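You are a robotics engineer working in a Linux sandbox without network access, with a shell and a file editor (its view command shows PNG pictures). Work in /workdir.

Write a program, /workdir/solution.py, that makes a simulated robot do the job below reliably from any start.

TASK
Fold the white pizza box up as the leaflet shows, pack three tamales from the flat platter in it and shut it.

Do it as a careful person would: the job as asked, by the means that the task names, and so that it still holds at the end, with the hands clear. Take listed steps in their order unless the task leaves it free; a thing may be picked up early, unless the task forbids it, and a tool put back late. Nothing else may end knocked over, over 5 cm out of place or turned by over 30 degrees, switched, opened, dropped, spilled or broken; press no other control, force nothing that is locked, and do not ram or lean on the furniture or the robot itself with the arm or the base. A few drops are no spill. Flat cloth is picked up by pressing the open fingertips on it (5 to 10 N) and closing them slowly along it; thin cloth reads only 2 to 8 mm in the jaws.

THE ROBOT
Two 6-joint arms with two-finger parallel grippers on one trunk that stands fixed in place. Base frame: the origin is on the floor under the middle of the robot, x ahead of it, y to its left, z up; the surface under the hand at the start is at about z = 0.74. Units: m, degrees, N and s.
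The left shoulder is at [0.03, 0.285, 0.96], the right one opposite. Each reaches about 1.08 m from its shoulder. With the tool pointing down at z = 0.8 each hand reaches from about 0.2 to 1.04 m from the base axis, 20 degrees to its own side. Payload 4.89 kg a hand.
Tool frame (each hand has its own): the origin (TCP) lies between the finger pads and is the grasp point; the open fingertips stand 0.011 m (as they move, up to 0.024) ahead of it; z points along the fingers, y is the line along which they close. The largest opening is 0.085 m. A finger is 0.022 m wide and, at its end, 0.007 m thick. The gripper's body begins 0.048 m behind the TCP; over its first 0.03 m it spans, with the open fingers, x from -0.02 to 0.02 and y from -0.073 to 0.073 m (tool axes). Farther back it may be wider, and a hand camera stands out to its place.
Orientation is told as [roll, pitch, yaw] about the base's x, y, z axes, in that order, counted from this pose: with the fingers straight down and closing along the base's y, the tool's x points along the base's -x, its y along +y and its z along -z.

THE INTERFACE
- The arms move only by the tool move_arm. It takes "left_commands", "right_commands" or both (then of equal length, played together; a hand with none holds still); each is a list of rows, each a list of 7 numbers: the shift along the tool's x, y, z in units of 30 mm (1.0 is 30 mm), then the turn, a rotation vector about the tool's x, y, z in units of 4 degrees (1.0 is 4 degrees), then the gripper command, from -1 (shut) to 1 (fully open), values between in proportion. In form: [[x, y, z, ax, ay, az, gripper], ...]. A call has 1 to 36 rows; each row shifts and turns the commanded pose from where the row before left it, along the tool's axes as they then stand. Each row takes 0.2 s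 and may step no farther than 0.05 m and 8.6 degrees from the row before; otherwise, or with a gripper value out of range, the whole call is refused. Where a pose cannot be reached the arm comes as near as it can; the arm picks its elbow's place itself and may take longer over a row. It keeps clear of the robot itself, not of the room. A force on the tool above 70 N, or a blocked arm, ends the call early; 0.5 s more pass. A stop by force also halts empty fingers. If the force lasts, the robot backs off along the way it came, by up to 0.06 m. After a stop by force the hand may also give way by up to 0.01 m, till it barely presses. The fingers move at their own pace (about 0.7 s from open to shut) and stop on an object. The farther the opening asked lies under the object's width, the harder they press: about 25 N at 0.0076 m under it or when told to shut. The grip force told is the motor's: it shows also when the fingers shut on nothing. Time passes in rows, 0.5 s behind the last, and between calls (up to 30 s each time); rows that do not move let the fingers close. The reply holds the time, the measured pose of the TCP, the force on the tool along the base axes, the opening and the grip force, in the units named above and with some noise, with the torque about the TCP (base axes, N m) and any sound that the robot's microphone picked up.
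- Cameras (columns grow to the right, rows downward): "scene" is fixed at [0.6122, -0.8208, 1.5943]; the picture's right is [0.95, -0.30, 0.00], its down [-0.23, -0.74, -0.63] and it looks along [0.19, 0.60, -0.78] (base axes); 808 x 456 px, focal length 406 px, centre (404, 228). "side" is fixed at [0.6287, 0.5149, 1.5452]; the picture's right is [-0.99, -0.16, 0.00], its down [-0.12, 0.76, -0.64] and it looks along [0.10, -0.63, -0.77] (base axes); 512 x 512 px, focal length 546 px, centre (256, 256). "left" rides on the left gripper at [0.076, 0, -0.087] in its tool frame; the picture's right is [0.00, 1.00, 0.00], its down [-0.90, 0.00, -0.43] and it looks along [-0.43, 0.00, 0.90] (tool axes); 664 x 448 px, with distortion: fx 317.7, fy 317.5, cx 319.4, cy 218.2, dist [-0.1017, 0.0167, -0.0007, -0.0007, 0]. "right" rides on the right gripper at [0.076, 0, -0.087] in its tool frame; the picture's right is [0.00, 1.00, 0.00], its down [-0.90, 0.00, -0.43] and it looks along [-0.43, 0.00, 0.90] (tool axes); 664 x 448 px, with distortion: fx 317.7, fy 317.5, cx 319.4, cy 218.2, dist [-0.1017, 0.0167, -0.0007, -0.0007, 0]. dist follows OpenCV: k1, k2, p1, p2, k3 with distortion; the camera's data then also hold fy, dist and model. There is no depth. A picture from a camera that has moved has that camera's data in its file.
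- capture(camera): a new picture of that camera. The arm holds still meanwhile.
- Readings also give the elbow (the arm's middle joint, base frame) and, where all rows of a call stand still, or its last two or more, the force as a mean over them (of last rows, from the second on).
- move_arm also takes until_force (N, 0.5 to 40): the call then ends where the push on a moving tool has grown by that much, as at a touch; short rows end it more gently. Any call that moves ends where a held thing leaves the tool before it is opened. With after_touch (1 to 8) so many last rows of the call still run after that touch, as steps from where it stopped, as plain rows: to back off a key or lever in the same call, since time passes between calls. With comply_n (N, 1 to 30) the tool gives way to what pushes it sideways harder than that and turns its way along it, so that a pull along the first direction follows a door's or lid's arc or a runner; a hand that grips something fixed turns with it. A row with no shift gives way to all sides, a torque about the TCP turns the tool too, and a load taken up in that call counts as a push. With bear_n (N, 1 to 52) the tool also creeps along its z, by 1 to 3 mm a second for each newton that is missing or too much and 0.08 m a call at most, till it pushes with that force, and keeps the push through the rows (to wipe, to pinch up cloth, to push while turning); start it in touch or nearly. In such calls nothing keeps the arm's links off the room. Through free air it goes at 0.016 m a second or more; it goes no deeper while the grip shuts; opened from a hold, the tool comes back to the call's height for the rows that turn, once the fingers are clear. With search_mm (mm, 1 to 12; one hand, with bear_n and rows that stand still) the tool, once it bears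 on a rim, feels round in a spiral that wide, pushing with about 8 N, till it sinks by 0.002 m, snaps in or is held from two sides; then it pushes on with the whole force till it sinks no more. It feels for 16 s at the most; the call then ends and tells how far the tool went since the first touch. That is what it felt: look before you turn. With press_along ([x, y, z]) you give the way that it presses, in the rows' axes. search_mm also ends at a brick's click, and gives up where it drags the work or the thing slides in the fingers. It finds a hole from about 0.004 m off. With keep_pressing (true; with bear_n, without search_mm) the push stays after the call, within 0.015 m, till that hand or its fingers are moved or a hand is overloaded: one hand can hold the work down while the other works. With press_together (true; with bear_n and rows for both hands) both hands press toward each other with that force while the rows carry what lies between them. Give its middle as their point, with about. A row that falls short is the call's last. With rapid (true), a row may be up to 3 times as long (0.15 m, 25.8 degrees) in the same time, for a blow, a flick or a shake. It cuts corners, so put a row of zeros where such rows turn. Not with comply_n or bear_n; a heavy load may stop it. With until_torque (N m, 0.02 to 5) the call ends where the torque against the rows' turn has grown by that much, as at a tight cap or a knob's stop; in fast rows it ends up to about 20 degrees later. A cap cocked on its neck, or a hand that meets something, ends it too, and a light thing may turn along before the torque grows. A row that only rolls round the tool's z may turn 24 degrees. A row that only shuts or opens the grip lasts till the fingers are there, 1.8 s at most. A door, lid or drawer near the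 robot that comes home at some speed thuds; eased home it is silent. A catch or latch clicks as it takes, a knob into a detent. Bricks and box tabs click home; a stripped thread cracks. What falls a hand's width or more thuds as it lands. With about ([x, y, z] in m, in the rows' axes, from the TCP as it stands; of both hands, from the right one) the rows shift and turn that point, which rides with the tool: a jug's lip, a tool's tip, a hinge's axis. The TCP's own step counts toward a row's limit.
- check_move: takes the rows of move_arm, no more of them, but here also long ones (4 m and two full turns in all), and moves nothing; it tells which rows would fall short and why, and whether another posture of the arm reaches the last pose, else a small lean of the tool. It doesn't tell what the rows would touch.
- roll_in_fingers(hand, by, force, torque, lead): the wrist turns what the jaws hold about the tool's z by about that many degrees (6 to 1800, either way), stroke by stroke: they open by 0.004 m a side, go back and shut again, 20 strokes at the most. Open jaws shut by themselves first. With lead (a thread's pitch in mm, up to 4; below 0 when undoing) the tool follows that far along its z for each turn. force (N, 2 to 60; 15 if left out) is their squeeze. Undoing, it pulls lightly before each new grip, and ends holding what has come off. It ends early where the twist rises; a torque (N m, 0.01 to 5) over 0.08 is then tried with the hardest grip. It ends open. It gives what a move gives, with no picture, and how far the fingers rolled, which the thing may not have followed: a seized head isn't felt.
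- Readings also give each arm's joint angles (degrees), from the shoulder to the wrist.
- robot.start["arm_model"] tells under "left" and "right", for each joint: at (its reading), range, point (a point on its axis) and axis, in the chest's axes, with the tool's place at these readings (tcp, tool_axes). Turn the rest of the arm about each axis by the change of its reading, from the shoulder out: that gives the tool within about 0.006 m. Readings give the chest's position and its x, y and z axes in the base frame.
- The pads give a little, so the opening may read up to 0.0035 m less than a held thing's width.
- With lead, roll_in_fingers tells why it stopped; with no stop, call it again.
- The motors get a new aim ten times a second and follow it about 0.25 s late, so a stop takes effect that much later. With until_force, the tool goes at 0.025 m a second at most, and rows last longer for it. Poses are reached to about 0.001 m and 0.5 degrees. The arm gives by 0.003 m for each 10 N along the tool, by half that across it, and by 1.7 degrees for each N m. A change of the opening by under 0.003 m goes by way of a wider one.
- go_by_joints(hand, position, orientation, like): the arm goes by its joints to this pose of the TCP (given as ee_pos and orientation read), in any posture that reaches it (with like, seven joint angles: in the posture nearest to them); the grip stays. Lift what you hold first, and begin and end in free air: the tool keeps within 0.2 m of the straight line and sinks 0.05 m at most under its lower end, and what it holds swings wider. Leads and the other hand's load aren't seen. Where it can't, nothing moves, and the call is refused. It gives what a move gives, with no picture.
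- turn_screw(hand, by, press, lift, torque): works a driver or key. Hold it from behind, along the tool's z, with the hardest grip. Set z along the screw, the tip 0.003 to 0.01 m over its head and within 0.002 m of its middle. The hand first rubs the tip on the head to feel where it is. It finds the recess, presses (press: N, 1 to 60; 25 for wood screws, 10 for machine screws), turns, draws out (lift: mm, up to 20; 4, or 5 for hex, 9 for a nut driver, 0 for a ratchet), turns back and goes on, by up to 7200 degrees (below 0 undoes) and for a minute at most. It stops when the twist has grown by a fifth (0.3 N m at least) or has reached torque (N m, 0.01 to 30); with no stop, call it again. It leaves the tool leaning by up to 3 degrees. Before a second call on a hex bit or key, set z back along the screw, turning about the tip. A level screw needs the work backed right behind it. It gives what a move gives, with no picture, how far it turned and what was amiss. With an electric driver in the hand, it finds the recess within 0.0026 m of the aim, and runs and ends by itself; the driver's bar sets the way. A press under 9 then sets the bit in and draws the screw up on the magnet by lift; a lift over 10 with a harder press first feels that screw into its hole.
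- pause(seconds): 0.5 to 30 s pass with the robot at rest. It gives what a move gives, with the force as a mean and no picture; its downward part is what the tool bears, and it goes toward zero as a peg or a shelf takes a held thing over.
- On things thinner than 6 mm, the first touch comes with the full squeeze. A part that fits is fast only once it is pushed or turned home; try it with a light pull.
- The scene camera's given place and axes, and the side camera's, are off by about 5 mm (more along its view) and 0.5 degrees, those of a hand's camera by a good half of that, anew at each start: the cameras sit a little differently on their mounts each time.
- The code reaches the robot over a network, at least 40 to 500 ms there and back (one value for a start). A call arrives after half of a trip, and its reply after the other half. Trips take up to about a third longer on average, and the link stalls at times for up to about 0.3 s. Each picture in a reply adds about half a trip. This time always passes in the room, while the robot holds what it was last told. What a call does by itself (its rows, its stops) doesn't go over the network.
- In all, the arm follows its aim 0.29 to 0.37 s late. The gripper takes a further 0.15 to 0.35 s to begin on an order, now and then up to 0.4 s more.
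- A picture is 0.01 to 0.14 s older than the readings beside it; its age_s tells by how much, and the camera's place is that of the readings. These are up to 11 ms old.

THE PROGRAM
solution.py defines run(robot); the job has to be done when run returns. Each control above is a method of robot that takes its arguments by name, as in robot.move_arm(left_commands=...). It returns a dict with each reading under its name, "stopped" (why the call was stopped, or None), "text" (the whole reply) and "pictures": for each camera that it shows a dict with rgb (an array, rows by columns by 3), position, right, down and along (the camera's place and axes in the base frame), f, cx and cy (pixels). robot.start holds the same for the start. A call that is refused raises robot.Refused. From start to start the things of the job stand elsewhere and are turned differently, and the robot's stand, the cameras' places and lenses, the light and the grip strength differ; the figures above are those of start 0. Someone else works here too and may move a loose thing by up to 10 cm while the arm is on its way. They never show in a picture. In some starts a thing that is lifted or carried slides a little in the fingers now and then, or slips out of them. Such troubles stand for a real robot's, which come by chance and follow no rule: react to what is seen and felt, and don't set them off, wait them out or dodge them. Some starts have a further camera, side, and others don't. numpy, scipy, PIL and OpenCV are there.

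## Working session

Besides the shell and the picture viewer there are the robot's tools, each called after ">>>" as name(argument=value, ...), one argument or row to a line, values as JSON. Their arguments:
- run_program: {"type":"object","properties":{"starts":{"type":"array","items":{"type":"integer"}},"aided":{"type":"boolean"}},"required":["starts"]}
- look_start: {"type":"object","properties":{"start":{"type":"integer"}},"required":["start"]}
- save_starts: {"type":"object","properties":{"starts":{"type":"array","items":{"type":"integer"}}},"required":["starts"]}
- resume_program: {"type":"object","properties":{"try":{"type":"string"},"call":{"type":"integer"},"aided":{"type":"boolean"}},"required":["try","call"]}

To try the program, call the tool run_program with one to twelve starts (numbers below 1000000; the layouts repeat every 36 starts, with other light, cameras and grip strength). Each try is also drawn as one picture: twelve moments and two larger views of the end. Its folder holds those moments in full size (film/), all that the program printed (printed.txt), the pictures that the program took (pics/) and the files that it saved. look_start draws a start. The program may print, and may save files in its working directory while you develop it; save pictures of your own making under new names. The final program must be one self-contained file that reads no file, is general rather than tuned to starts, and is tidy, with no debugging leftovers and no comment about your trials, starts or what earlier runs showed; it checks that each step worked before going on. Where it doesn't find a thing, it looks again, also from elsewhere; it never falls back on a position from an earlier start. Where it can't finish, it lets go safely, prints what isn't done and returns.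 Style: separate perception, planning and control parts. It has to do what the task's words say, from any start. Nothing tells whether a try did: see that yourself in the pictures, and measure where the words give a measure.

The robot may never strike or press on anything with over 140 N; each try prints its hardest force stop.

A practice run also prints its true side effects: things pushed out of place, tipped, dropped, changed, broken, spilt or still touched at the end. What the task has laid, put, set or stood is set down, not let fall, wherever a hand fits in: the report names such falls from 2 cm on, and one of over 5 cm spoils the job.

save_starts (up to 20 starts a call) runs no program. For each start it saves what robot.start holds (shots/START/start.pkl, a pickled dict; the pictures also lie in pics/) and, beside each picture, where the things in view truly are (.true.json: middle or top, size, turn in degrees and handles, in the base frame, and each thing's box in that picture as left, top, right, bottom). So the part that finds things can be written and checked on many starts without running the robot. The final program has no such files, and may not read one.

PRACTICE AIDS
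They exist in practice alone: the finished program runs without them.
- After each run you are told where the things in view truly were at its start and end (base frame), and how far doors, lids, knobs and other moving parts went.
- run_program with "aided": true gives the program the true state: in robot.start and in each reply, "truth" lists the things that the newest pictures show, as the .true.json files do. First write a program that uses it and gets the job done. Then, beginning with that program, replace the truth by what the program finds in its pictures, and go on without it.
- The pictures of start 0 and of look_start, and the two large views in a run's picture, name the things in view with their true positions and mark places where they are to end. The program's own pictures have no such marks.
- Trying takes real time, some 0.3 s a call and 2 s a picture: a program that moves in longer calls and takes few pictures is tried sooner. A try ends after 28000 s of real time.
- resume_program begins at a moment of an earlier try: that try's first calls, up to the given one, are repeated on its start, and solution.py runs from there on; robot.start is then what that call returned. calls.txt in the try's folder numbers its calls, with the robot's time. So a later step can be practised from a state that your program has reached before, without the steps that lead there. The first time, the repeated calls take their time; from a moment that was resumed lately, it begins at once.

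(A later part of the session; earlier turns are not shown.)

```bash
cd /workdir && cat lg.sh && ./lg.sh 024_start36 | cut -c1-260 | head -120
```

```text
#!/bin/bash
sed -E 's/RS=(89|90) LS=(89|90) (RF=(89|90) )?(LF=(89|90) )?//; s/FW=(89|90) WT=(90|91|92) IW=(88|89|90) //' runs/$1/log.txt
variant 0
#2 6s [press] 751,-257,-171 |L 0.4,3,11 |R -9,-1.9,20
#3 10s [dragged] 683,-209,-179 |L 4,-3,12 |R 6,-4,20
#4 13s [up] 681,-208,-179 |L 0.0,0.3,0.1 |R 0.0,0.1,0.2
#6 20s [down] 681,-208,-179 |L -8,5,34 |R 0.0,1.6,-0.5
#7 25s [lift] 683,-208,-179 RS=56 |L 6,3,34 |R -9,0.1,4
#8 27s [rel] 683,-208,-179 RS=25 |L 0.9,2.6,20 |R 0.2,0.7,0.6
#10 37s [held] 684,-208,-178 RS=152 RF=-50 RB=-50 |L 4,2.0,18 |R -5,-0.7,10
#11 40s [rel] 684,-208,-178 RS=89 RF=-24 RB=-24 |L 4,2.9,18 |R 0.3,-0.7,-0.5
#13 45s [down] 684,-208,-178 RS=88 RF=-24 RB=-24 |L -8,4,34 |R -0.7,-1.3,-1.0
#14 50s [lift] 684,-209,-178 RS=88 LS=59 RF=-24 RB=-24 |L -15,6,36 |R 10,-0.4,9
#15 52s [rel] 684,-209,-178 RS=88 LS=27 RF=-24 RB=-24 |L -3,1.7,19 |R 0.1,0.0,0.1
#17 62s [held] 684,-209,-179 RS=88 LS=147 RF=-24 LF=-28 RB=-24 LB=-28 |L -2.4,0.5,20 |R 7,-1.5,13
#18 64s [rel] 684,-209,-179 RS=88 LS=86 RF=-24 LF=-12 RB=-24 LB=-12 |L -3,1.5,20 |R -0.7,0.5,0.4
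#22 77s [ear] 684,-208,-178 RS=83 LS=86 RF=-24 LF=-12 RB=162 LB=-12 |L -0.2,1.2,12 |R 0.3,-0.3,0.8
#23 79s [rel] 684,-208,-178 RS=83 LS=86 RF=-24 LF=-12 RB=88 |L -1.3,1.3,13 |R -0.4,0.3,0.4
#24 85s [ear] 684,-208,-178 RS=83 LS=80 RF=-24 LF=-12 RB=88 LB=159 |L -1.1,0.2,13 |R 0.7,-0.3,-0.4
#25 88s [rel] 684,-208,-178 RS=83 LS=80 RF=-24 LF=-12 RB=88 LB=86 |L 0.0,1.9,12 |R -0.1,0.1,0.2
#29 100s [ear] 684,-209,-178 RS=81 LS=80 RF=160 LF=-12 RB=88 LB=86 |L 0.4,0.0,0.3 |R -6,3,26
#30 104s [rel] 684,-209,-178 RS=81 LS=80 RF=86 LF=-12 RB=88 LB=86 |L -0.1,-0.3,-0.1 |R -7,5,28
#31 110s [ear] 685,-209,-178 RS=81 LS=80 RF=86 LF=160 RB=88 LB=86 |L -0.1,-1.1,0.1 |R -6,0.3,28
#32 112s [rel] 685,-209,-178 RS=81 LS=80 RF=86 LF=86 RB=88 LB=86 |L -0.1,-0.4,0.3 |R -5,0.3,26
#39 135s [lift] 686,-210,-178 RS=81 LS=80 RF=86 LF=86 RB=88 LB=86 FW=38 WT=18 IW=14 |L -0.2,3,4 |R -8,1.6,39
#40 136s [rel] 686,-210,-178 RS=81 LS=80 RF=86 LF=86 RB=88 LB=86 FW=12 WT=4 |L 0.6,0.5,0.4 |R -8,2.0,40
#43 145s [up] 686,-210,-178 RS=81 LS=80 RF=86 LF=86 RB=88 LB=86 FW=13 WT=4 |L 0.9,-0.8,-0.6 |R -8,3.0,39
#44 148s [roll30] 686,-210,-178 RS=81 LS=80 RF=86 LF=86 RB=88 LB=86 FW=13 WT=4 |L 0.1,0.1,-0.4 |R -7,1.8,41
#45 151s [roll60] 686,-210,-178 RS=81 LS=80 RF=86 LF=86 RB=88 LB=86 FW=13 WT=4 |L -0.1,0.1,0.7 |R -7,1.6,40
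#46 153s [roll90] 686,-210,-178 RS=81 LS=80 RF=86 LF=86 RB=88 LB=86 FW=13 WT=4 |L -0.8,0.0,1.2 |R -7,2.2,40
#47 155s [roll(-59, 44)] 686,-210,-178 RS=81 LS=80 RF=86 LF=86 RB=88 LB=86 FW=13 WT=4 |L 0.0,0.3,-0.6 |R -6,1.9,40
#48 157s [roll(-63, 30)] 686,-210,-178 RS=81 LS=80 RF=86 LF=86 RB=88 LB=86 FW=13 WT=4 |L 0.0,-0.5,0.2 |R -6,0.5,39
#49 162s [pinch 8.7] 686,-210,-178 RS=81 LS=80 RF=88 LF=86 RB=88 LB=86 FW=13 WT=4 |L 0.9,-0.8,-0.5 |R -6,2.0,39
#51 167s [over] 686,-210,-178 RS=81 LS=80 RF=88 LF=86 RB=88 LB=86 FW=13 WT=4 |L 0.5,0.6,0.6 |R 0.2,-0.8,-0.3
#52 171s [press44] 686,-210,-178 RS=81 LS=85 RF=88 LF=69 RB=88 LB=86 FW=13 WT=4 |L -0.6,-0.4,-0.2 |R 1.1,-0.6,0.1
#53 173s [press38] 686,-210,-178 RS=81 LS=85 RF=88 LF=66 RB=88 LB=86 FW=13 WT=4 |L 0.1,0.5,0.1 |R 0.2,-0.5,0.1
#54 174s [press32] 686,-210,-178 RS=81 LS=85 RF=88 LF=68 RB=88 LB=86 FW=13 WT=4 |L -0.9,0.0,1.1 |R -0.5,0.8,0.0
#55 176s [press27] 686,-210,-178 RS=81 LS=85 RF=88 LF=68 RB=88 LB=86 FW=13 WT=4 |L 0.1,-0.4,0.6 |R 0.0,-0.2,-0.1
#56 178s [more] 686,-210,-178 RS=81 LS=84 RF=88 LF=68 RB=88 LB=86 FW=13 WT=4 |L 0.7,-0.1,0.3 |R 0.7,-0.3,0.1
#58 184s [off] 686,-210,-178 RS=81 LS=84 RF=88 LF=68 RB=88 LB=86 FW=13 WT=4 |L -0.5,0.1,0.0 |R 0.4,0.2,-0.1
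#60 191s [carried] 670,-126,172 RS=83 LS=84 RF=82 LF=68 RB=87 FW=13 WT=4 |L -0.4,0.1,0.0 |R -0.1,0.1,0.8
#62 199s [down] 670,-126,172 RS=83 LS=84 RF=82 LF=68 RB=87 LB=86 |L -6,4,29 |R -0.5,-0.3,0.7
#63 204s [lift] 670,-126,173 RS=83 LS=84 RF=82 LF=68 RB=87 LB=86 RW=51 |L 5,-1.1,26 |R -13,-1.0,8
#64 207s [rel] 670,-126,173 RS=83 LS=84 RF=82 LF=68 RB=87 LB=86 RW=23 |L -1.8,-0.1,18 |R -0.8,-1.7,0.0
#66 217s [held] 670,-125,173 RS=83 LS=84 RF=82 LF=68 RB=87 LB=86 RW=153 |L 2.4,-0.9,16 |R -2.6,0.5,3
#67 219s [rel] 670,-125,173 RS=83 LS=84 RF=82 LF=68 RB=87 LB=86 RW=90 |L 2.8,-1.2,17 |R 0.8,0.1,-0.2
#69 224s [down] 670,-125,173 RS=83 LS=84 RF=82 LF=68 RB=87 LB=86 RW=90 |L -8,3.0,31 |R 0.8,-0.2,0.6
#70 230s [lift] 670,-126,173 RS=83 LS=84 RF=82 LF=68 RB=87 LB=86 RW=90 LW=56 |L -16,6,32 |R 11,-2.4,10
#71 232s [rel] 671,-126,173 RS=83 LS=84 RF=82 LF=68 RB=87 LB=86 RW=90 LW=25 |L -4,1.3,18 |R 0.3,0.5,-0.5
#73 242s [held] 671,-126,173 RS=83 LS=84 RF=82 LF=68 RB=87 LB=86 RW=90 LW=149 |L -3,0.4,17 |R 1.5,0.3,2.5
#74 244s [rel] 671,-126,173 RS=83 LS=84 RF=82 LF=68 RB=87 LB=86 RW=90 LW=88 |L -1.3,-0.5,16 |R 0.8,-0.9,0.1
#80 261s [lift] 673,-125,173 RS=83 LS=84 RF=82 LF=68 RB=87 LB=86 RW=90 LW=88 FL=54 |L -5,9,28 |R -4,-12,10
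#81 262s [rel] 673,-125,173 RS=83 LS=84 RF=82 LF=68 RB=87 LB=86 RW=90 LW=88 FL=24 |L -6,9,30 |R 0.1,0.7,0.5
#83 272s [held] 673,-125,173 RS=83 LS=84 RF=82 LF=68 RB=87 LB=86 RW=90 LW=88 FL=168 |L -6,8,29 |R 0.4,0.7,3
#84 274s [rel] 673,-125,173 RS=83 LS=84 RF=82 LF=69 RB=87 LB=86 RW=90 LW=88 FL=98 |L -5,8,28 |R 0.2,1.0,-0.4
#89 286s [grip 37.4 30.7] 673,-125,173 LS=84 RF=82 LF=69 FW=13 WT=4 RW=90 LW=88 FL=98 |L -0.8,0.1,-0.6 |R -0.5,0.6,0.2
#91 290s [up 37.4] 675,-128,172 LS=84 RF=82 LF=69 FW=16 WT=5 RW=90 LW=88 FL=98 |L -0.5,0.2,-1.7 |R -0.1,0.3,-1.1
#94 {'stopped': "stopped in row 7 (left hand): the force on the tool changed by as much as was asked; the commanded pose now lies on the row's line, as far along as the tool got", 'stopped in row 7 (left hand)': "the force on the tool changed by as much as was
#94 298s [down True [ -0.5 -42.1  34.3] stopped in row 7 (left hand): the force on the tool changed by as much as was asked; the commanded pose now lies on the row's line, as far along as the tool got] 675,-128,172 RS=83 LS=84 RF=82 LF=69 RB=87 LB=86 FW=16 WT=
#97 304s [left] 675,-128,172 RS=83 LS=84 RF=82 LF=69 RB=87 LB=86 FW=16 WT=5 LW=88 FL=98 |L -0.2,0.1,0.5 |R 0.1,-0.5,-0.4
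[(array([ -1., -42.,  14.]), 172.0), (array([-111., -361.,   19.]), 136.0), (array([ -63., -302.,   19.]), 131.0)]
#100 311s [grip 37.1 30.7] 675,-128,172 RF=82 LF=69 FW=16 WT=5 RW=90 LW=88 FL=98 |L 0.2,1.1,0.6 |R 0.7,0.2,0.4
#102 315s [up 37.1] 675,-128,172 RF=82 LF=69 FW=16 WT=5 RW=90 LW=88 FL=98 |L -0.1,0.1,-0.2 |R 1.0,0.6,0.2
#105 {'stopped': "stopped in row 6 (left hand): the force on the tool changed by as much as was asked; the commanded pose now lies on the row's line, as far along as the tool got", 'stopped in row 6 (left hand)': "the force on the tool changed by as much as wa
#105 323s [down True [-0.8  8.7 37.5] stopped in row 6 (left hand): the force on the tool changed by as much as was asked; the commanded pose now lies on the row's line, as far along as the tool got] 675,-128,172 RS=83 LS=84 RF=82 LF=69 RB=87 LB=86 FW=16 WT=5 
#108 329s [left] 675,-128,172 RS=83 LS=84 RF=82 LF=69 RB=87 LB=86 FW=16 WT=5 LW=88 FL=98 |L -0.1,-1.1,0.8 |R 0.2,-1.0,0.0
[(array([ -1., -44.,  14.]), 172.0), (array([-2.,  9., 14.]), 172.0), (array([-111., -361.,   19.]), 136.0)]
#111 338s [grip 37.3 30.8] 675,-128,172 LF=69 LB=86 FW=16 WT=5 RW=90 LW=88 FL=98 |L -0.1,0.2,-0.1 |R 0.1,0.1,0.2
#113 341s [up 37.3] 675,-128,172 LF=69 LB=86 FW=16 WT=5 RW=90 LW=88 FL=98 |L 0.0,0.1,-0.7 |R 0.4,1.1,0.1
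#116 {'stopped': "stopped in row 7 (left hand): the force on the tool changed by as much as was asked; the commanded pose now lies on the row's line, as far along as the tool got", 'stopped in row 7 (left hand)': "the force on the tool changed by as much as wa
#116 351s [down True [ 0.4 63.4 35.2] stopped in row 7 (left hand): the force on the tool changed by as much as was asked; the commanded pose now lies on the row's line, as far along as the tool got] 675,-128,172 RS=83 LS=84 RF=82 LF=69 RB=87 LB=86 FW=15 RW=90
#119 357s [left] 675,-128,172 RS=83 LS=84 RF=82 LF=69 RB=87 LB=86 RW=90 LW=88 FL=98 |L -0.1,-0.5,-0.4 |R 0.6,-0.3,0.0
[(array([ -1., -44.,  14.]), 172.0), (array([-1.,  6., 14.]), 172.0), (array([-0., 63., 14.]), 172.0)]
#121 364s [grip 3.1] 675,-128,172 RS=83 LS=84 RF=82 LF=69 FW=15 WT=5 RW=90 LW=88 FL=90 |L -0.4,0.2,-0.2 |R 0.4,0.6,1.1
#122 371s [lifted] 676,-128,172,t1 RS=83 LS=84 RF=82 LF=69 FW=14 WT=5 LID=12 RW=90 LW=88 FL=73 |L 0.7,-0.4,-0.1 |R 0.2,-0.2,-1.0
#123 375s [rel] 676,-130,172 RS=83 LS=84 RF=82 LF=69 FW=14 WT=5 LID=-2 RW=90 LW=88 FL=84 |L -0.6,1.1,0.3 |R 0.7,-0.8,-0.4
#125 383s [back up] 680,-99,172 RS=83 LS=84 RF=82 LF=69 RB=87 LB=86 FW=14 WT=5 BW=12 LW=88 |L -0.5,0.6,0.8 |R 0.1,0.3,0.1
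#126 386s [lid35] 680,-99,172 RS=83 LS=84 RF=82 LF=69 RB=87 LB=86 FW=14 WT=5 BW=12 |L 0.6,-0.1,0.0 |R 0.1,0.0,0.0
#128 391s [lid55] 680,-99,172 RS=83 LS=84 RF=82 LF=69 RB=87 LB=86 FW=14 WT=5 BW=12 |L 0.7,-0.7,-0.2 |R -0.5,1.3,-0.7
#129 395s [lid70] 680,-99,172 RS=83 LS=84 RF=82 LF=69 RB=87 LB=86 FW=14 WT=5 BW=12 |L 0.3,-0.1,0.1 |R -0.5,0.0,-0.3
#130 397s [lid76] 680,-99,172 RS=83 LS=84 RF=82 LF=69 RB=87 LB=86 FW=14 WT=5 BW=12 |L 0.2,-0.2,-0.2 |R 0.2,-0.5,-0.4
#131 398s [lid82] 680,-99,172 RS=83 LS=84 RF=82 LF=69 RB=87 LB=86 FW=14 WT=5 BW=12 |L 0.2,0.1,0.1 |R -0.3,0.9,0.1
#132 400s [lid90] 680,-99,172 RS=83 LS=84 RF=82 LF=69 RB=87 LB=86 FW=14 WT=5 BW=12 |L 0.8,-0.2,0.2 |R 0.1,0.3,-0.1
#133 402s [press] 680,-99,172 RS=83 LS=84 RF=82 LF=69 RB=87 LB=86 FW=14 WT=5 BW=12 |L 0.1,-0.7,0.6 |R -0.2,-0.6,-0.8
#134 403s [press] 680,-99,172 RS=83 LS=84 RF=82 LF=69 RB=87 LB=86 FW=14 WT=5 BW=12 |L 0.3,0.1,0.1 |R -0.8,0.3,0.2
#136 405s [off] 680,-99,172 RS=83 LS=84 RF=82 LF=69 RB=87 LB=86 FW=14 WT=5 BW=12 |L 0.0,0.1,-0.3 |R -0.1,-0.8,0.4
#137 407s [off] 680,-99,172 RS=83 LS=84 RF=82 LF=69 RB=87 LB=86 FW=14 WT=5 BW=12 |L 0.9,0.4,0.3 |R 0.4,0.1,-0.2
#138 408s [off] 680,-99,172 RS=83 LS=84 RF=82 LF=69 RB=87 LB=86 FW=14 WT=5 BW=12 |L 1.0,-0.7,-0.2 |R 0.7,0.6,-0.8
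#139 411s [off] 680,-99,172 RS=83 LS=84 RF=82 LF=69 RB=87 LB=86 FW=14 WT=5 BW=12 |L 0.5,-0.1,-0.4 |R 0.1,-0.9,-0.4
#140 415s [] 680,-99,172 RS=83 LS=84 RF=82 LF=69 RB=87 LB=86 FW=14 WT=5 BW=12 |L -0.8,-0.2,0.0 |R 0.0,0.7,-0.1
```

```bash
cd /workdir && cat src/a_geometry.py src/d_control.py dev/devkit.py
```

```text
"""Fold the pizza box, pack three tamales in it and shut it.

Parts: geometry, perception (hand cameras), planning (poses in the box's frame),
control (arm motion) and the job itself.  The box's frame is in mm: u across the
box, v from its front toward the lid, z up from the table.
"""
import re

import cv2
import numpy as np
from scipy.spatial.transform import Rotation

# ======================================================================== geometry

HANDS = ("left", "right")
TOOL_DOWN = np.diag([-1.0, 1.0, -1.0])
UP = np.array([0.0, 0.0, 1.0])
MAX_OPENING = 85.0

CARD = 3.0
SIDE_HINGE, SIDE_WIDTH = 86.5, 53.2
END_HINGE, WALL = 91.6, 53.0
EAR_HINGE = 88.1
FRONT_LENGTH = 111.0
LID_HINGE, LID_LENGTH = 144.6, 172.9
WING_HINGE, WING_WIDTH = 82.0, 45.5
FLAP_HINGE, FLAP_WIDTH = 317.5, 45.0


class Trouble(Exception):
    """A step did not go as planned."""


def sind(a):
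    return np.sin(np.radians(a))


def cosd(a):
    return np.cos(np.radians(a))


def wrap(a):
    return (a + 180.0) % 360.0 - 180.0


def unit(v):
    v = np.asarray(v, float)
    return v / np.linalg.norm(v)


def turn(axis, degrees):
    return Rotation.from_rotvec(unit(axis) * np.radians(degrees)).as_matrix()


def tool_axes(z, x):
    z = unit(z)
    x = unit(x - z * (x @ z))
    return np.column_stack([x, np.cross(z, x), z])


def tip_ahead(opening):
    """How far the fingertips stand ahead of the TCP (m) at an opening in mm."""
    return np.sqrt(0.0575 ** 2 - (opening / 2000 - 0.0055) ** 2) - 0.0335


class Frame:
    """A level frame on the table, with coordinates in mm."""

    def __init__(self, origin, yaw):
        self.origin = np.array(origin, float)
        self.yaw = float(yaw)
        self.axes = turn(UP, yaw)

    def point(self, uvz):
        return self.origin + np.asarray(uvz, float) @ self.axes.T / 1000

    def local(self, xyz):
        return (np.asarray(xyz, float) - self.origin) @ self.axes * 1000

    def hand(self, u, v, z, lean=(0, 0), camera=(1, 0), opening=0.0):
        """Pose (TCP, axes, opening) with the middle of the fingertips at u, v, z.

        The hand leans toward `lean` (degrees along u and v), its camera stands toward `camera`.
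        """
        along = np.array([-np.tan(np.radians(lean[0])), -np.tan(np.radians(lean[1])), -1.0])
        axes = tool_axes(self.axes @ along, self.axes @ np.array([*camera, 0.0]))
        return self.point((u, v, z)) - axes[:, 2] * tip_ahead(opening), axes, opening


# ========================================================================= control


class Arms:
    """Moves both hands through poses given in the base frame."""

    ROWS_PER_CALL = 36

    def __init__(self, robot):
        self.robot = robot
        self.reading = robot.start
        self.aim = {h: (*self.measured(h), self.opening(h)) for h in HANDS}

    def measured(self, hand):
        axes = Rotation.from_euler("xyz", self.reading[hand + "_orientation"], degrees=True)
        return np.array(self.reading[hand + "_ee_pos"]), axes.as_matrix() @ TOOL_DOWN

    def opening(self, hand):
        return 1000 * self.reading[hand + "_opening"]

    def force(self, hand):
        return np.array(self.reading[hand + "_ft_force"])

    def adopt(self, hand):
        """Count further rows from where the hand really is."""
        self.aim[hand] = (*self.measured(hand), self.aim[hand][2])

    def wait(self, seconds):
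        self.reading = self.robot.pause(seconds=seconds)

    def raised(self, hand, mm):
        position, axes, opening = self.aim[hand]
        return position + UP * mm / 1000, axes, opening

    def move(self, ways, step=45.0, exact=(), **options):
        """Play the hands' lists of poses together, in rows of at most `step` mm.

        Long rows end a millimetre or two off, so the hands named in `exact` end with short ones.
        Returns whether a touch asked for with until_force ended the move.
        """
        steps = step if isinstance(step, dict) else dict.fromkeys(ways, step)
        paths = {h: self._subdivide(h, poses, steps[h], h in exact) for h, poses in ways.items()}
        count = max(map(len, paths.values()))
        paths = {h: path + path[-1:] * (count - len(path)) for h, path in paths.items()}
        for first in range(0, count, self.ROWS_PER_CALL):
            part = {h: path[first:first + self.ROWS_PER_CALL] for h, path in paths.items()}
            self.reading = self.robot.move_arm(
                **{h + "_commands": self._rows(h, path) for h, path in part.items()}, **options)
            self.aim.update({h: path[-1] for h, path in part.items()})
            self._check_reached(part)
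            stopped = self.reading["stopped"]
            if stopped:
                for hand in part:
                    self.adopt(hand)
                if "until_force" in options and "limit" not in stopped:
                    return True
                raise Trouble(stopped)
        return False

    def _check_reached(self, part):
        short = [f"{key}: {text}" for key, text in self.reading.items()
                 if isinstance(text, str) and key != "text" and "short by" in text]
        if short:
            for hand in part:
                self.adopt(hand)
            raise Trouble(short[0])

    def _subdivide(self, hand, poses, step, exact, step_degrees=8.4):
        position, axes, _ = self.aim[hand]
        path = []
        for goal, goal_axes, opening in poses:
            swing = Rotation.from_matrix(axes.T @ goal_axes).as_rotvec()
            count = int(np.ceil(max(0.5, 1000 * np.linalg.norm(goal - position) / step,
                                    np.degrees(np.linalg.norm(swing)) / step_degrees)))
            path += [(position + (goal - position) * t, axes @ Rotation.from_rotvec(swing * t).as_matrix(), opening)
                     for t in np.arange(1, count + 1) / count]
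            position, axes = goal, goal_axes
        if exact:
            back = next((p - position for p, _, _ in [self.aim[hand], *path][::-1]
                         if np.linalg.norm(p - position) > 0.001), UP * 0.002)
            back *= min(1.0, 0.004 / np.linalg.norm(back))
            path[-1:] = [(position + back * t, *path[-1][1:]) for t in (1.0, 0.75, 0.5, 0.25, 0.0)]
        return path

    def _rows(self, hand, path):
        position, axes, _ = self.aim[hand]
        rows = []
        for goal, goal_axes, opening in path:
            shift = axes.T @ (goal - position) / 0.03
            swing = Rotation.from_matrix(axes.T @ goal_axes).as_rotvec(degrees=True) / 4
            grip = np.clip(2 * opening / MAX_OPENING - 1, -1, 1)
            rows.append([float(x) for x in (*shift, *swing, grip)])
            position, axes = goal, goal_axes
        return rows


SH={'right side':'RS','left side':'LS','right front ear':'RF','left front ear':'LF','right back ear':'RB','left back ear':'LB','front wall':'FW','wall top':'WT','inner wall':'IW','back wall':'BW','lid':'LID','right lid wing':'RW','left lid wing':'LW','lid flap':'FL'}
PIV={'right side':(86.5,0),'left side':(-86.5,0),'front wall':(0,-91.6),'back wall':(0,91.6)}
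LOG=[]; NCALL=[0]; STATES={}; ECHO=False
def truebox(r):
    T={t['name'][16:]:t for t in r['truth'] if t['name'].startswith('white pizza box')}
    a=[(0,0)];b=[T['']['centre'][:2]]
    for n,uv in PIV.items():
        if n in T: a.append(uv); b.append(T[n]['pivot'][:2])
    a=np.array(a)/1000; b=np.array(b); y0=np.radians(T['']['yaw'])
    H=(a-a.mean(0)).T@(b-b.mean(0))+0.01*np.array([[np.cos(y0),np.sin(y0)],[0,0]])
    y=np.arctan2(H[0,1]-H[1,0],H[0,0]+H[1,1]); R=np.array([[np.cos(y),-np.sin(y)],[np.sin(y),np.cos(y)]])
    return Frame([*(b.mean(0)-R@a.mean(0)),0.74],np.degrees(y))
def angles(r): return {SH[t['name'][16:]]:t['now'] for t in r.get('truth',[]) if t['name'][16:] in SH}
def log(*a):
    s=' '.join(map(str,a)); LOG.append(s)
    if ECHO: print(s)
    else: open('log.txt','a').write(s+'\n')
def tell(A,tag=''):
    r=A.reading; an=angles(r); o=[f'{k}={an[k]:.0f}' for k in SH.values() if k in an and abs(an[k])>1.5]
    b=[f"{t['centre'][0]*1000:.0f},{t['centre'][1]*1000:.0f},{t['yaw']:.0f}"+(f",t{t['tilt']}" if t['tilt'] else '') for t in r.get('truth',[]) if t['name']=='white pizza box']
    f=lambda h:','.join(f'{x:.0f}' if abs(x)>3 else f'{x:.1f}' for x in r[h+'_ft_force'])
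    snd=[f'{k}:{v}' for k,v in r.items() if 'sound' in k or 'heard' in k or 'microphone' in k]
    log(f"#{NCALL[0]} {r['time_s']:.0f}s [{tag}]",*b,*o,'|L',f('left'),'|R',f('right'),*snd)
class Spy:
    def __init__(s,r): s._r=r; s.start=r.start; s.Refused=r.Refused
    def __getattr__(s,k):
        def f(**kw):
            r=getattr(s._r,k)(**kw); NCALL[0]+=1
            ex={a:b for a,b in r.items() if isinstance(b,(str,list)) and b and not a.startswith(('left_','right_','chest','text','truth','left joints','right joints'))}
            if ex: log(f'#{NCALL[0]}',ex)
            return r
        return f
_move=Arms.move; _adopt=Arms.adopt; RESID=[]
def _m(s,*a,**k):
    try: return _move(s,*a,**k)
    finally:
        STATES[NCALL[0]]={h:(v[0].tolist(),v[1].tolist(),float(v[2])) for h,v in s.aim.items()}
        if not ECHO: open('states.txt','a').write(repr((NCALL[0],STATES[NCALL[0]]))+'\n')
def _a(s,h):
    p,R=s.measured(h)
    if not ECHO: open('resid.txt','a').write(f"{NCALL[0]} {h} {np.round((p-s.aim[h][0])*1000,1)} {np.round(Rotation.from_matrix(R@s.aim[h][1].T).as_rotvec(degrees=True),2)}\n")
    _adopt(s,h)
Arms.move=_m; Arms.adopt=_a
RESUME=None
def make_arms(robot):
    A=Arms(Spy(robot))
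    if RESUME:
        NCALL[0]=RESUME[0]; A.aim={h:(np.array(v[0]),np.array(v[1]),v[2]) for h,v in RESUME[1].items()}
        for h in HANDS:
            d=(A.measured(h)[0]-A.aim[h][0])*1000; log('resume',h,d.round(1))
            if np.linalg.norm(d)>5 and np.linalg.norm(A.force(h))<4: A.adopt(h)
    return A

def variant(tag):
    import os
    for k in range(99):
        try: os.mkdir(f'/tmp/var_{tag}_{k}'); log('variant',k); return k
        except FileExistsError: pass
```

```bash
cd /workdir && cat dev/job.py dev/e11.py
```

```text
STIFF=1.65
def slack(h,pose):
    p,R=pose[:2]
    sg=1 if h=='left' else -1; W=p-R[:,2]*0.242-np.array([0.06,0.42*sg,0.96]); r=np.hypot(W[0],W[1])
    a=np.arctan2(W[1],W[0])+sg*np.arcsin(0.1333/r); n=np.array([-np.sin(a),np.cos(a),0]); d=np.array([np.cos(a),np.sin(a),0])
    x=np.cross(n,R[:,2]); x/=np.linalg.norm(x); x*=np.sign(x@d); P=W-0.0997*x
    return 1000*(0.8172-np.hypot(P@d,P[2]))
def reach_lean(B,h,make,lean=(0,0)):
    to=B.local([0.06,0.42 if h=='left' else -0.42,0.74])[:2]; to=unit(to-B.local(make(lean)[0][0])[:2])
    for extra in range(0,31,3):
        l=np.array(lean)+to*extra
        if min(slack(h,p) for p in make(l))>10: return l
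    raise Trouble('reach')
def low(B,u,v,z,lean,camera,opening=0.):
    """pose whose lowest fingertip corner is at height z"""
    R=B.hand(u,v,z,lean,camera)[1]
    return B.hand(u,v,z+11*abs(R[2,0])+(7+opening/2)*abs(R[2,1]),lean,camera,opening)
class Job:
    def __init__(s,A): s.A=A; s.see()
    def see(s):
        s.B=truebox(s.A.reading); s.near=1 if s.B.axes[0,0]<0 else -1; return s.B
    def at_end(s,e): return 'right' if e*s.near>0 else 'left'
    def go(s,h,*poses,step=45.,exact=False,**kw): return s.A.move({h:list(poses)},step,(h,) if exact else (),**kw)
    def holder(s,h,v,lean,u=0):
        B=s.B; e=np.sign(lean); l=reach_lean(B,h,lambda l:[low(B,u,v,z,l,(0,e)) for z in(80,-20)],(0,lean))
        return lambda z=None,force=0,du=0: low(B,u+du,v,CARD-force/STIFF if z is None else z,l,(0,e))
    def drag(s,c,yaw):
        A=s.A; B=s.see(); dy=wrap(yaw-B.yaw); m=s.near
        P=lambda B,z:{'left':low(B,0,-110*m,z,(10*m,-20*m),(m,0)),'right':low(B,0,110*m,z,(0,5*m),(m,0))}
        seq=lambda *Ps:{h:[p[h] for p in Ps] for h in HANDS}
        A.move(seq(P(B,70),P(B,15)),exact=HANDS); A.move(seq(P(B,-7)),8); tell(A,'press')
        n=int(max(np.linalg.norm(np.array(c)-B.origin[:2])/0.008,abs(dy)/2))+1
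        Bs=[Frame(B.origin+(np.array([*c,0.74])-B.origin)*t,B.yaw+dy*t) for t in np.linspace(0,1,n+1)[1:]]
        A.move(seq(*[P(b,-7) for b in Bs+Bs[-1:]])); tell(A,'dragged')
        A.move(seq(P(Bs[-1],10),P(Bs[-1],80)),exact=HANDS); tell(A,'up')
    def flank(s,side,first,hinge,width,vh,over,hold=5):
        A=s.A; B=s.see(); m=s.near; tip=min(32,width-15); rr=tip+2
        P=lambda u,z,dv=35: B.hand(side*(hinge+u+11),vh+m*dv,z,camera=(m,0))
        H=s.holder('left',vh,-28*m)
        if first: A.move({'left':[H(80),H(12)],'right':[P(width+7,80),P(width+7,12)]},exact=HANDS)
        else: s.go('right',P(width+7,80),P(width+7,12),exact=True)
        A.move({'left':[H(2),H(force=33)] if first else [H(force=33)],'right':[P(width+4,-1)]},{'left':8,'right':4}); tell(A,'down')
        r=width-7.5
        A.move({'left':[H(force=33,du=4*side)],'right':[P(r,-1)]+[P(r*cosd(a),-.5+r*sind(a)) for a in range(7,57,7)]},{'left':2,'right':3.5}); tell(A,'lift')
        A.move({'left':[H(force=20)],'right':[P(width-12,width-7,50),P(width+10,28,70),P(width+6,3,70)]},{'left':4,'right':25},exact=()); tell(A,'rel')
        B=s.see()
        arc=lambda b:P(rr*cosd(b)+1.5*sind(b),1.5+rr*sind(b)-1.5*cosd(b),70)
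        s.go('right',*[P(width*cosd(a)+1.5*sind(a),np.clip(width*sind(a)-15,3,tip),70) for a in range(20,91,10)],*[arc(b) for b in np.linspace(90,over,8)[1:]])
        A.wait(hold); tell(A,'held')
        s.go("right",arc(140),arc(120),arc(100),P(24,40,70),P(34,80,70)); tell(A,'rel')
        if not first: s.go('left',H(8),H(80))
    def sides(s,over=161):
        for i,side in enumerate((1,-1)): s.flank(side,i==0,SIDE_HINGE,SIDE_WIDTH,-35*s.near,over)
    def wings(s,over=144):
        for i,side in enumerate((1,-1)): s.flank(side,i==0,WING_HINGE,WING_WIDTH,238-35*s.near,over)
    def ear_path(s,side,e,peak,lean):
        out=[]; hu=89.5
        for phi in list(np.arange(-20,peak-8,20))+[peak,120,100,80,60]:
            n=np.array([cosd(phi),sind(phi)]); t=np.array([-sind(phi),cosd(phi)])
            c=np.array([hu,88.1])+t*42+n*(1.5+11*abs(n[0])+9*abs(n[1])+(18 if phi==-20 else 0))
            out.append((side*c[0],e*c[1]))
        f=lambda c,z:s.B.hand(*(c-np.tan(np.radians(lean))*12),z,lean,(s.near,0))
        return [f(out[0],80),f(out[0],22)]+[f(c,22) for c in out]+[f(out[-1],80)]
    def ears(s,e,peak=162):
        A=s.A; B=s.see(); push,hold=s.at_end(e),s.at_end(-e); H=s.holder(hold,-15*e,-24*e)
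        for side in (1,-1):
            ws=s.ear_path(side,e,peak,reach_lean(B,push,lambda l:s.ear_path(side,e,peak,np.array(l))))
            if side==1:
                A.move({hold:[H(80)],push:ws[:1]},exact=HANDS); s.go(hold,H(10),H(force=14),step=25)
            s.go(push,*ws[:-5],*ws[-6:-5]*5,step=30); tell(A,'ear')
            s.go(push,*ws[-5:]); tell(A,'rel')
        s.go(hold,H(8),H(80))
    def front_up(s):
        A=s.A; B=s.see(); L=FRONT_LENGTH; push,hold=s.at_end(-1),s.at_end(1); H=s.holder(hold,15,24)
        P=lambda d,z: s.B.hand(0,-(91.6+d+11),z,camera=(0,-1))
        A.move({push:[P(L+7,80),P(L+7,12)],hold:[H(80),H(12)]}); s.go(hold,H(2),H(force=30),step=5,exact=True)
        r=L-5.5
        for k in range(4):
            s.see(); s.go(push,P(L+7,12),step=30); s.go(push,P(L+4,-1),step=3.5)
            s.go(push,P(r,-1),*[P(r*cosd(a),-.5+r*sind(a)) for a in (3,6,10)],step=2.5)
            s.go(push,*[P(r*cosd(a),-.5+r*sind(a)) for a in range(14,55,4)],step=4); tell(A,'lift')
            ok=np.linalg.norm(A.force(push))>2
            s.go(push,P(L-22,L*0.75),P(L+12,60),step=30); tell(A,'rel')
            if ok: break
    def roll(s):
        A=s.A; B=s.see(); L=FRONT_LENGTH; push=s.at_end(-1); cam=(s.near,0)
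        F=lambda v,z,w=45: B.hand(35*s.near,v-(w/2+7),z,camera=cam,opening=w)
        s.go(push,F(-91.6-L-8,60),F(-91.6-L-6,8))
        s.go(push,*[F(-91.6-L*cosd(a)-2,max(8,L*sind(a)-15)) for a in range(10,91,8)],F(-93,100),step=30); s.go(push,F(-93,107),step=3); tell(A,'up')
        R=lambda t:F(-93+(53-t*.2)*sind(t),55+(53-t*.2)*cosd(t)+1.5*sind(t))
        for ts in ((10,20,30),(40,50,60),(70,80,90)): s.go(push,*map(R,ts),step=4); tell(A,f'roll{ts[-1]}')
        for vz in (((-58,50),(-59,44)),((-61,38),(-63,30))): s.go(push,*[F(*p) for p in vz],step=4); tell(A,f'roll{vz[-1]}')
    def pinch(s):
        A=s.A; B=s.see(); push,hold=s.at_end(-1),s.at_end(1); m=s.near; cam=(m,0)
        G=lambda w,z,B=B: B.hand(35*m,-88.2,z,camera=cam,opening=w)
        s.go(push,*[G(w,z) for w,z in ((36,24),(28,20),(20,18),(14,18),(9,18)) for _ in range(3)],step=4); tell(A,f'pinch {A.opening(push):.1f}')
        s.go(hold,A.raised(hold,25),step=10); T=lambda z,v=-86: B.hand(-62*m,v,z,(-5*m,29),(0,1))
        s.go(hold,T(95,15),T(80),T(68),exact=True); tell(A,'over')
        for z in (44,38,32,27):
            s.go(hold,T(z),step=2); tell(A,f'press{z}')
            if 'heard' in A.reading: break
        s.go(hold,T(z-4),step=2); tell(A,'more')
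        s.go(hold,T(68),step=8); s.go(hold,T(90),T(110,40),B.hand(0,200,120,(0,10),(0,1))); tell(A,'off')
    def shift(s,c,yaw):
        A=s.A; m=s.near; hd=s.at_end(-1); N=Frame([*c,0.74],yaw); G=lambda w,z: N.hand(35*m,-88.2,z,camera=(m,0),opening=w)
        s.go(hd,G(4,18),step=12,exact=True); s.go(hd,*[G(40,18)]*3,G(40,110)); tell(A,'carried')
    def flap(s,over=170,hold=4):
        A=s.A; B=s.see(); W=FLAP_WIDTH; push,hd=s.at_end(1),s.at_end(-1); H=s.holder(hd,215,-28)
        P=lambda d,z: s.B.hand(0,FLAP_HINGE+d+11,z,camera=(0,1))
        A.move({push:[P(W+7,80),P(W+7,12)],hd:[H(80),H(12)]}); s.go(hd,H(2),H(force=33),step=5,exact=True)
        r=W-7.5
        for k in range(4):
            s.see(); s.go(push,P(W+7,12),step=30); s.go(push,P(W+4,-1),step=3.5)
            s.go(push,P(r,-1),*[P(r*cosd(a),-.5+r*sind(a)) for a in range(7,57,7)],step=3); tell(A,'lift')
            ok=np.linalg.norm(A.force(push))>2
            s.go(push,P(W-12,W-7),P(W+10,28),P(W+6,3),step=25); tell(A,'rel')
            if ok: break
        s.see(); tip=30; rr=32; arc=lambda b:P(rr*cosd(b)+1.5*sind(b),1.5+rr*sind(b)-1.5*cosd(b))
        s.go(push,*[P(W*cosd(a)+1.5*sind(a),np.clip(W*sind(a)-15,3,tip)) for a in range(20,91,10)],*[arc(b) for b in np.linspace(90,over,9)[1:]])
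        A.wait(hold); tell(A,'held')
        s.go(push,*[arc(b) for b in (150,130,110,90,70) if b<over],P(34,40),P(44,80)); tell(A,'rel')
        s.go(hd,H(8),H(80))
    def lid_up(s):
        A=s.A; B=s.see(); push,hd=s.at_end(1),s.at_end(-1); cam=(s.near,0)
        G=lambda w,z: B.hand(0,-88.2,z,camera=cam,opening=w)
        def C(t,w,up=0):
            d=np.array([cosd(t),sind(t)]); a=0.75*t; p=np.array([91.6,1.5])+d*(226+min(2.5,t/4))+np.array([-sind(a),cosd(a)])*(22+up)
            return B.hand(0,*p,(0,-a),cam,w)
        A.move({hd:[G(40,90),G(40,28)],push:[C(0,50,70),C(0,50)]},exact=HANDS); A.move({hd:[G(0,28)]*4,push:[C(0,0)]*4}); tell(A,f'grip {A.opening(push):.1f}')
        s.go(push,*[C(t,0) for t in range(5,56,5)],step=8); tell(A,'lifted')
        s.go(push,*[C(t,0) for t in range(50,29,-5)],C(30,60),C(30,60),C(30,60),C(30,60),C(30,60,50),step=30); tell(A,'rel')
    def on_lid(s,bw,lid,rho,lean=40):
        t=bw+lid; n=np.array([sind(t),-cosd(t)])
        p=np.array([91.6,1.5])+53*np.array([cosd(bw),sind(bw)])+rho*np.array([cosd(t),sind(t)])+n*(1.5+11*abs(sind(t-90-(90-lean))))
        return s.B.hand(0,*p,(0,lean),(0,1))
    def lid_over(s,back=84):
        A=s.A; B=s.see(); push,hd=s.at_end(1),s.at_end(-1); cam=(s.near,0)
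        P=lambda v,z: B.hand(0,v,z,(0,40),(0,1))
        s.go(push,P(320,200),P(350,130),P(335,40))
        s.go(push,*[s.on_lid(a,0,150+a/9) for a in range(12,91,6)],step=25); tell(A,'back up')
        s.go(push,*[s.on_lid(90,t,160-t/4) for t in range(5,36,5)],step=15); tell(A,'lid35')
        G=lambda w,z,v=-88.2: B.hand(0,v,z,camera=cam,opening=w)
        s.go(hd,G(36,28),G(36,28),G(36,28),G(36,66,-92),G(36,70,-200))
        for t0,t1 in ((35,55),(55,70),(70,76),(76,82),(82,90)):
            s.go(push,*[s.on_lid(np.interp(t,(35,65,82,90),(90,back,back,90)),t+90-np.interp(t,(35,65,82,90),(90,back,back,90)),150) for t in np.arange(t0+2,t1+.1,2)],step=6); tell(A,f'lid{t1}')
    def carry(s,c,yaw):
        A=s.A; B=s.see(); hd=s.at_end(-1); cam=(s.near,0); G=lambda B,w,z: B.hand(0,-88.2,z,camera=cam,opening=w); N=Frame([*c,0.74],yaw)
        s.go(hd,G(B,40,110),G(B,40,28),exact=True); s.go(hd,*[G(B,0,28)]*4)
        s.go(hd,G(N,0,28),step=12,exact=True); s.go(hd,*[G(N,40,28)]*3,G(N,40,110)); tell(A,'carried')
    def pack(s,tams):
        A=s.A; h='left'
        for (c,yaw),v in zip(tams,(-42,10,62)):
            yaw=wrap(2*(yaw-180))/2+180; T=Frame([*c[:2],0.74],yaw)
            l=reach_lean(T,h,lambda l:[T.hand(0,0,z,l,(1,0),40) for z in (15,90)]); K=lambda z,w:T.hand(0,0,z,l,(1,0),w)
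            s.go(h,K(110,60),K(50,60)); s.go(h,K(17,60),step=15,exact=True); s.go(h,*[(K(17,38)[0],K(17,38)[1],0)]*4); tell(A,f'grip {A.opening(h):.1f} {A.reading["left_grip_force"]}')
            s.go(h,A.raised(h,80),step=20); A.wait(1); tell(A,f'up {A.opening(h):.1f}')
            w=A.opening(h); B=s.see(); Q=lambda z,o:(*B.hand(0,v,z,l*s.near,(s.near,0),w)[:2],o)
            s.go(h,Q(95,0),step=30); s.go(h,Q(20,0),step=12,exact=True); t=s.go(h,Q(6,0),step=2,until_force=3); tell(A,f'down {t} {B.local(A.measured(h)[0]).round(1)} {A.reading["stopped"]}')
            p,R,_=A.aim[h]; s.go(h,*[(p,R,w+7)]*4); s.go(h,A.raised(h,30),step=6); s.go(h,A.raised(h,70)); tell(A,'left')
            log([(s.B.local(t['centre']).round(0),t['yaw']) for t in A.reading['truth'] if t['name']=='tamale'])
def run(robot):
    A=make_arms(robot); J=Job(A); wing,flap=((155,172),(135,172),(118,160))[variant('a')%3]
    J.drag((0.665,-0.195),178); J.sides(); J.ears(1); J.ears(-1); J.front_up(); J.roll(); J.pinch()
    J.shift((0.69,-0.115),180); J.wings(wing); J.flap(flap)
    J.go('right',J.B.hand(0,350,150,(0,10),camera=(0,1)))
    J.pack([((0.725,0.111),137),((0.78,0.162),131),((0.835,0.214),136)])
    J.lid_up(); J.lid_over()
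    for r in (150,150): J.go('right',A.raised('right',-3),step=2); tell(A,'press')
    A.robot.capture(camera='scene')
    for d in (8,10,20,80): J.go('right',A.raised('right',d),step=10); tell(A,'off')
    A.wait(3); tell(A)
```

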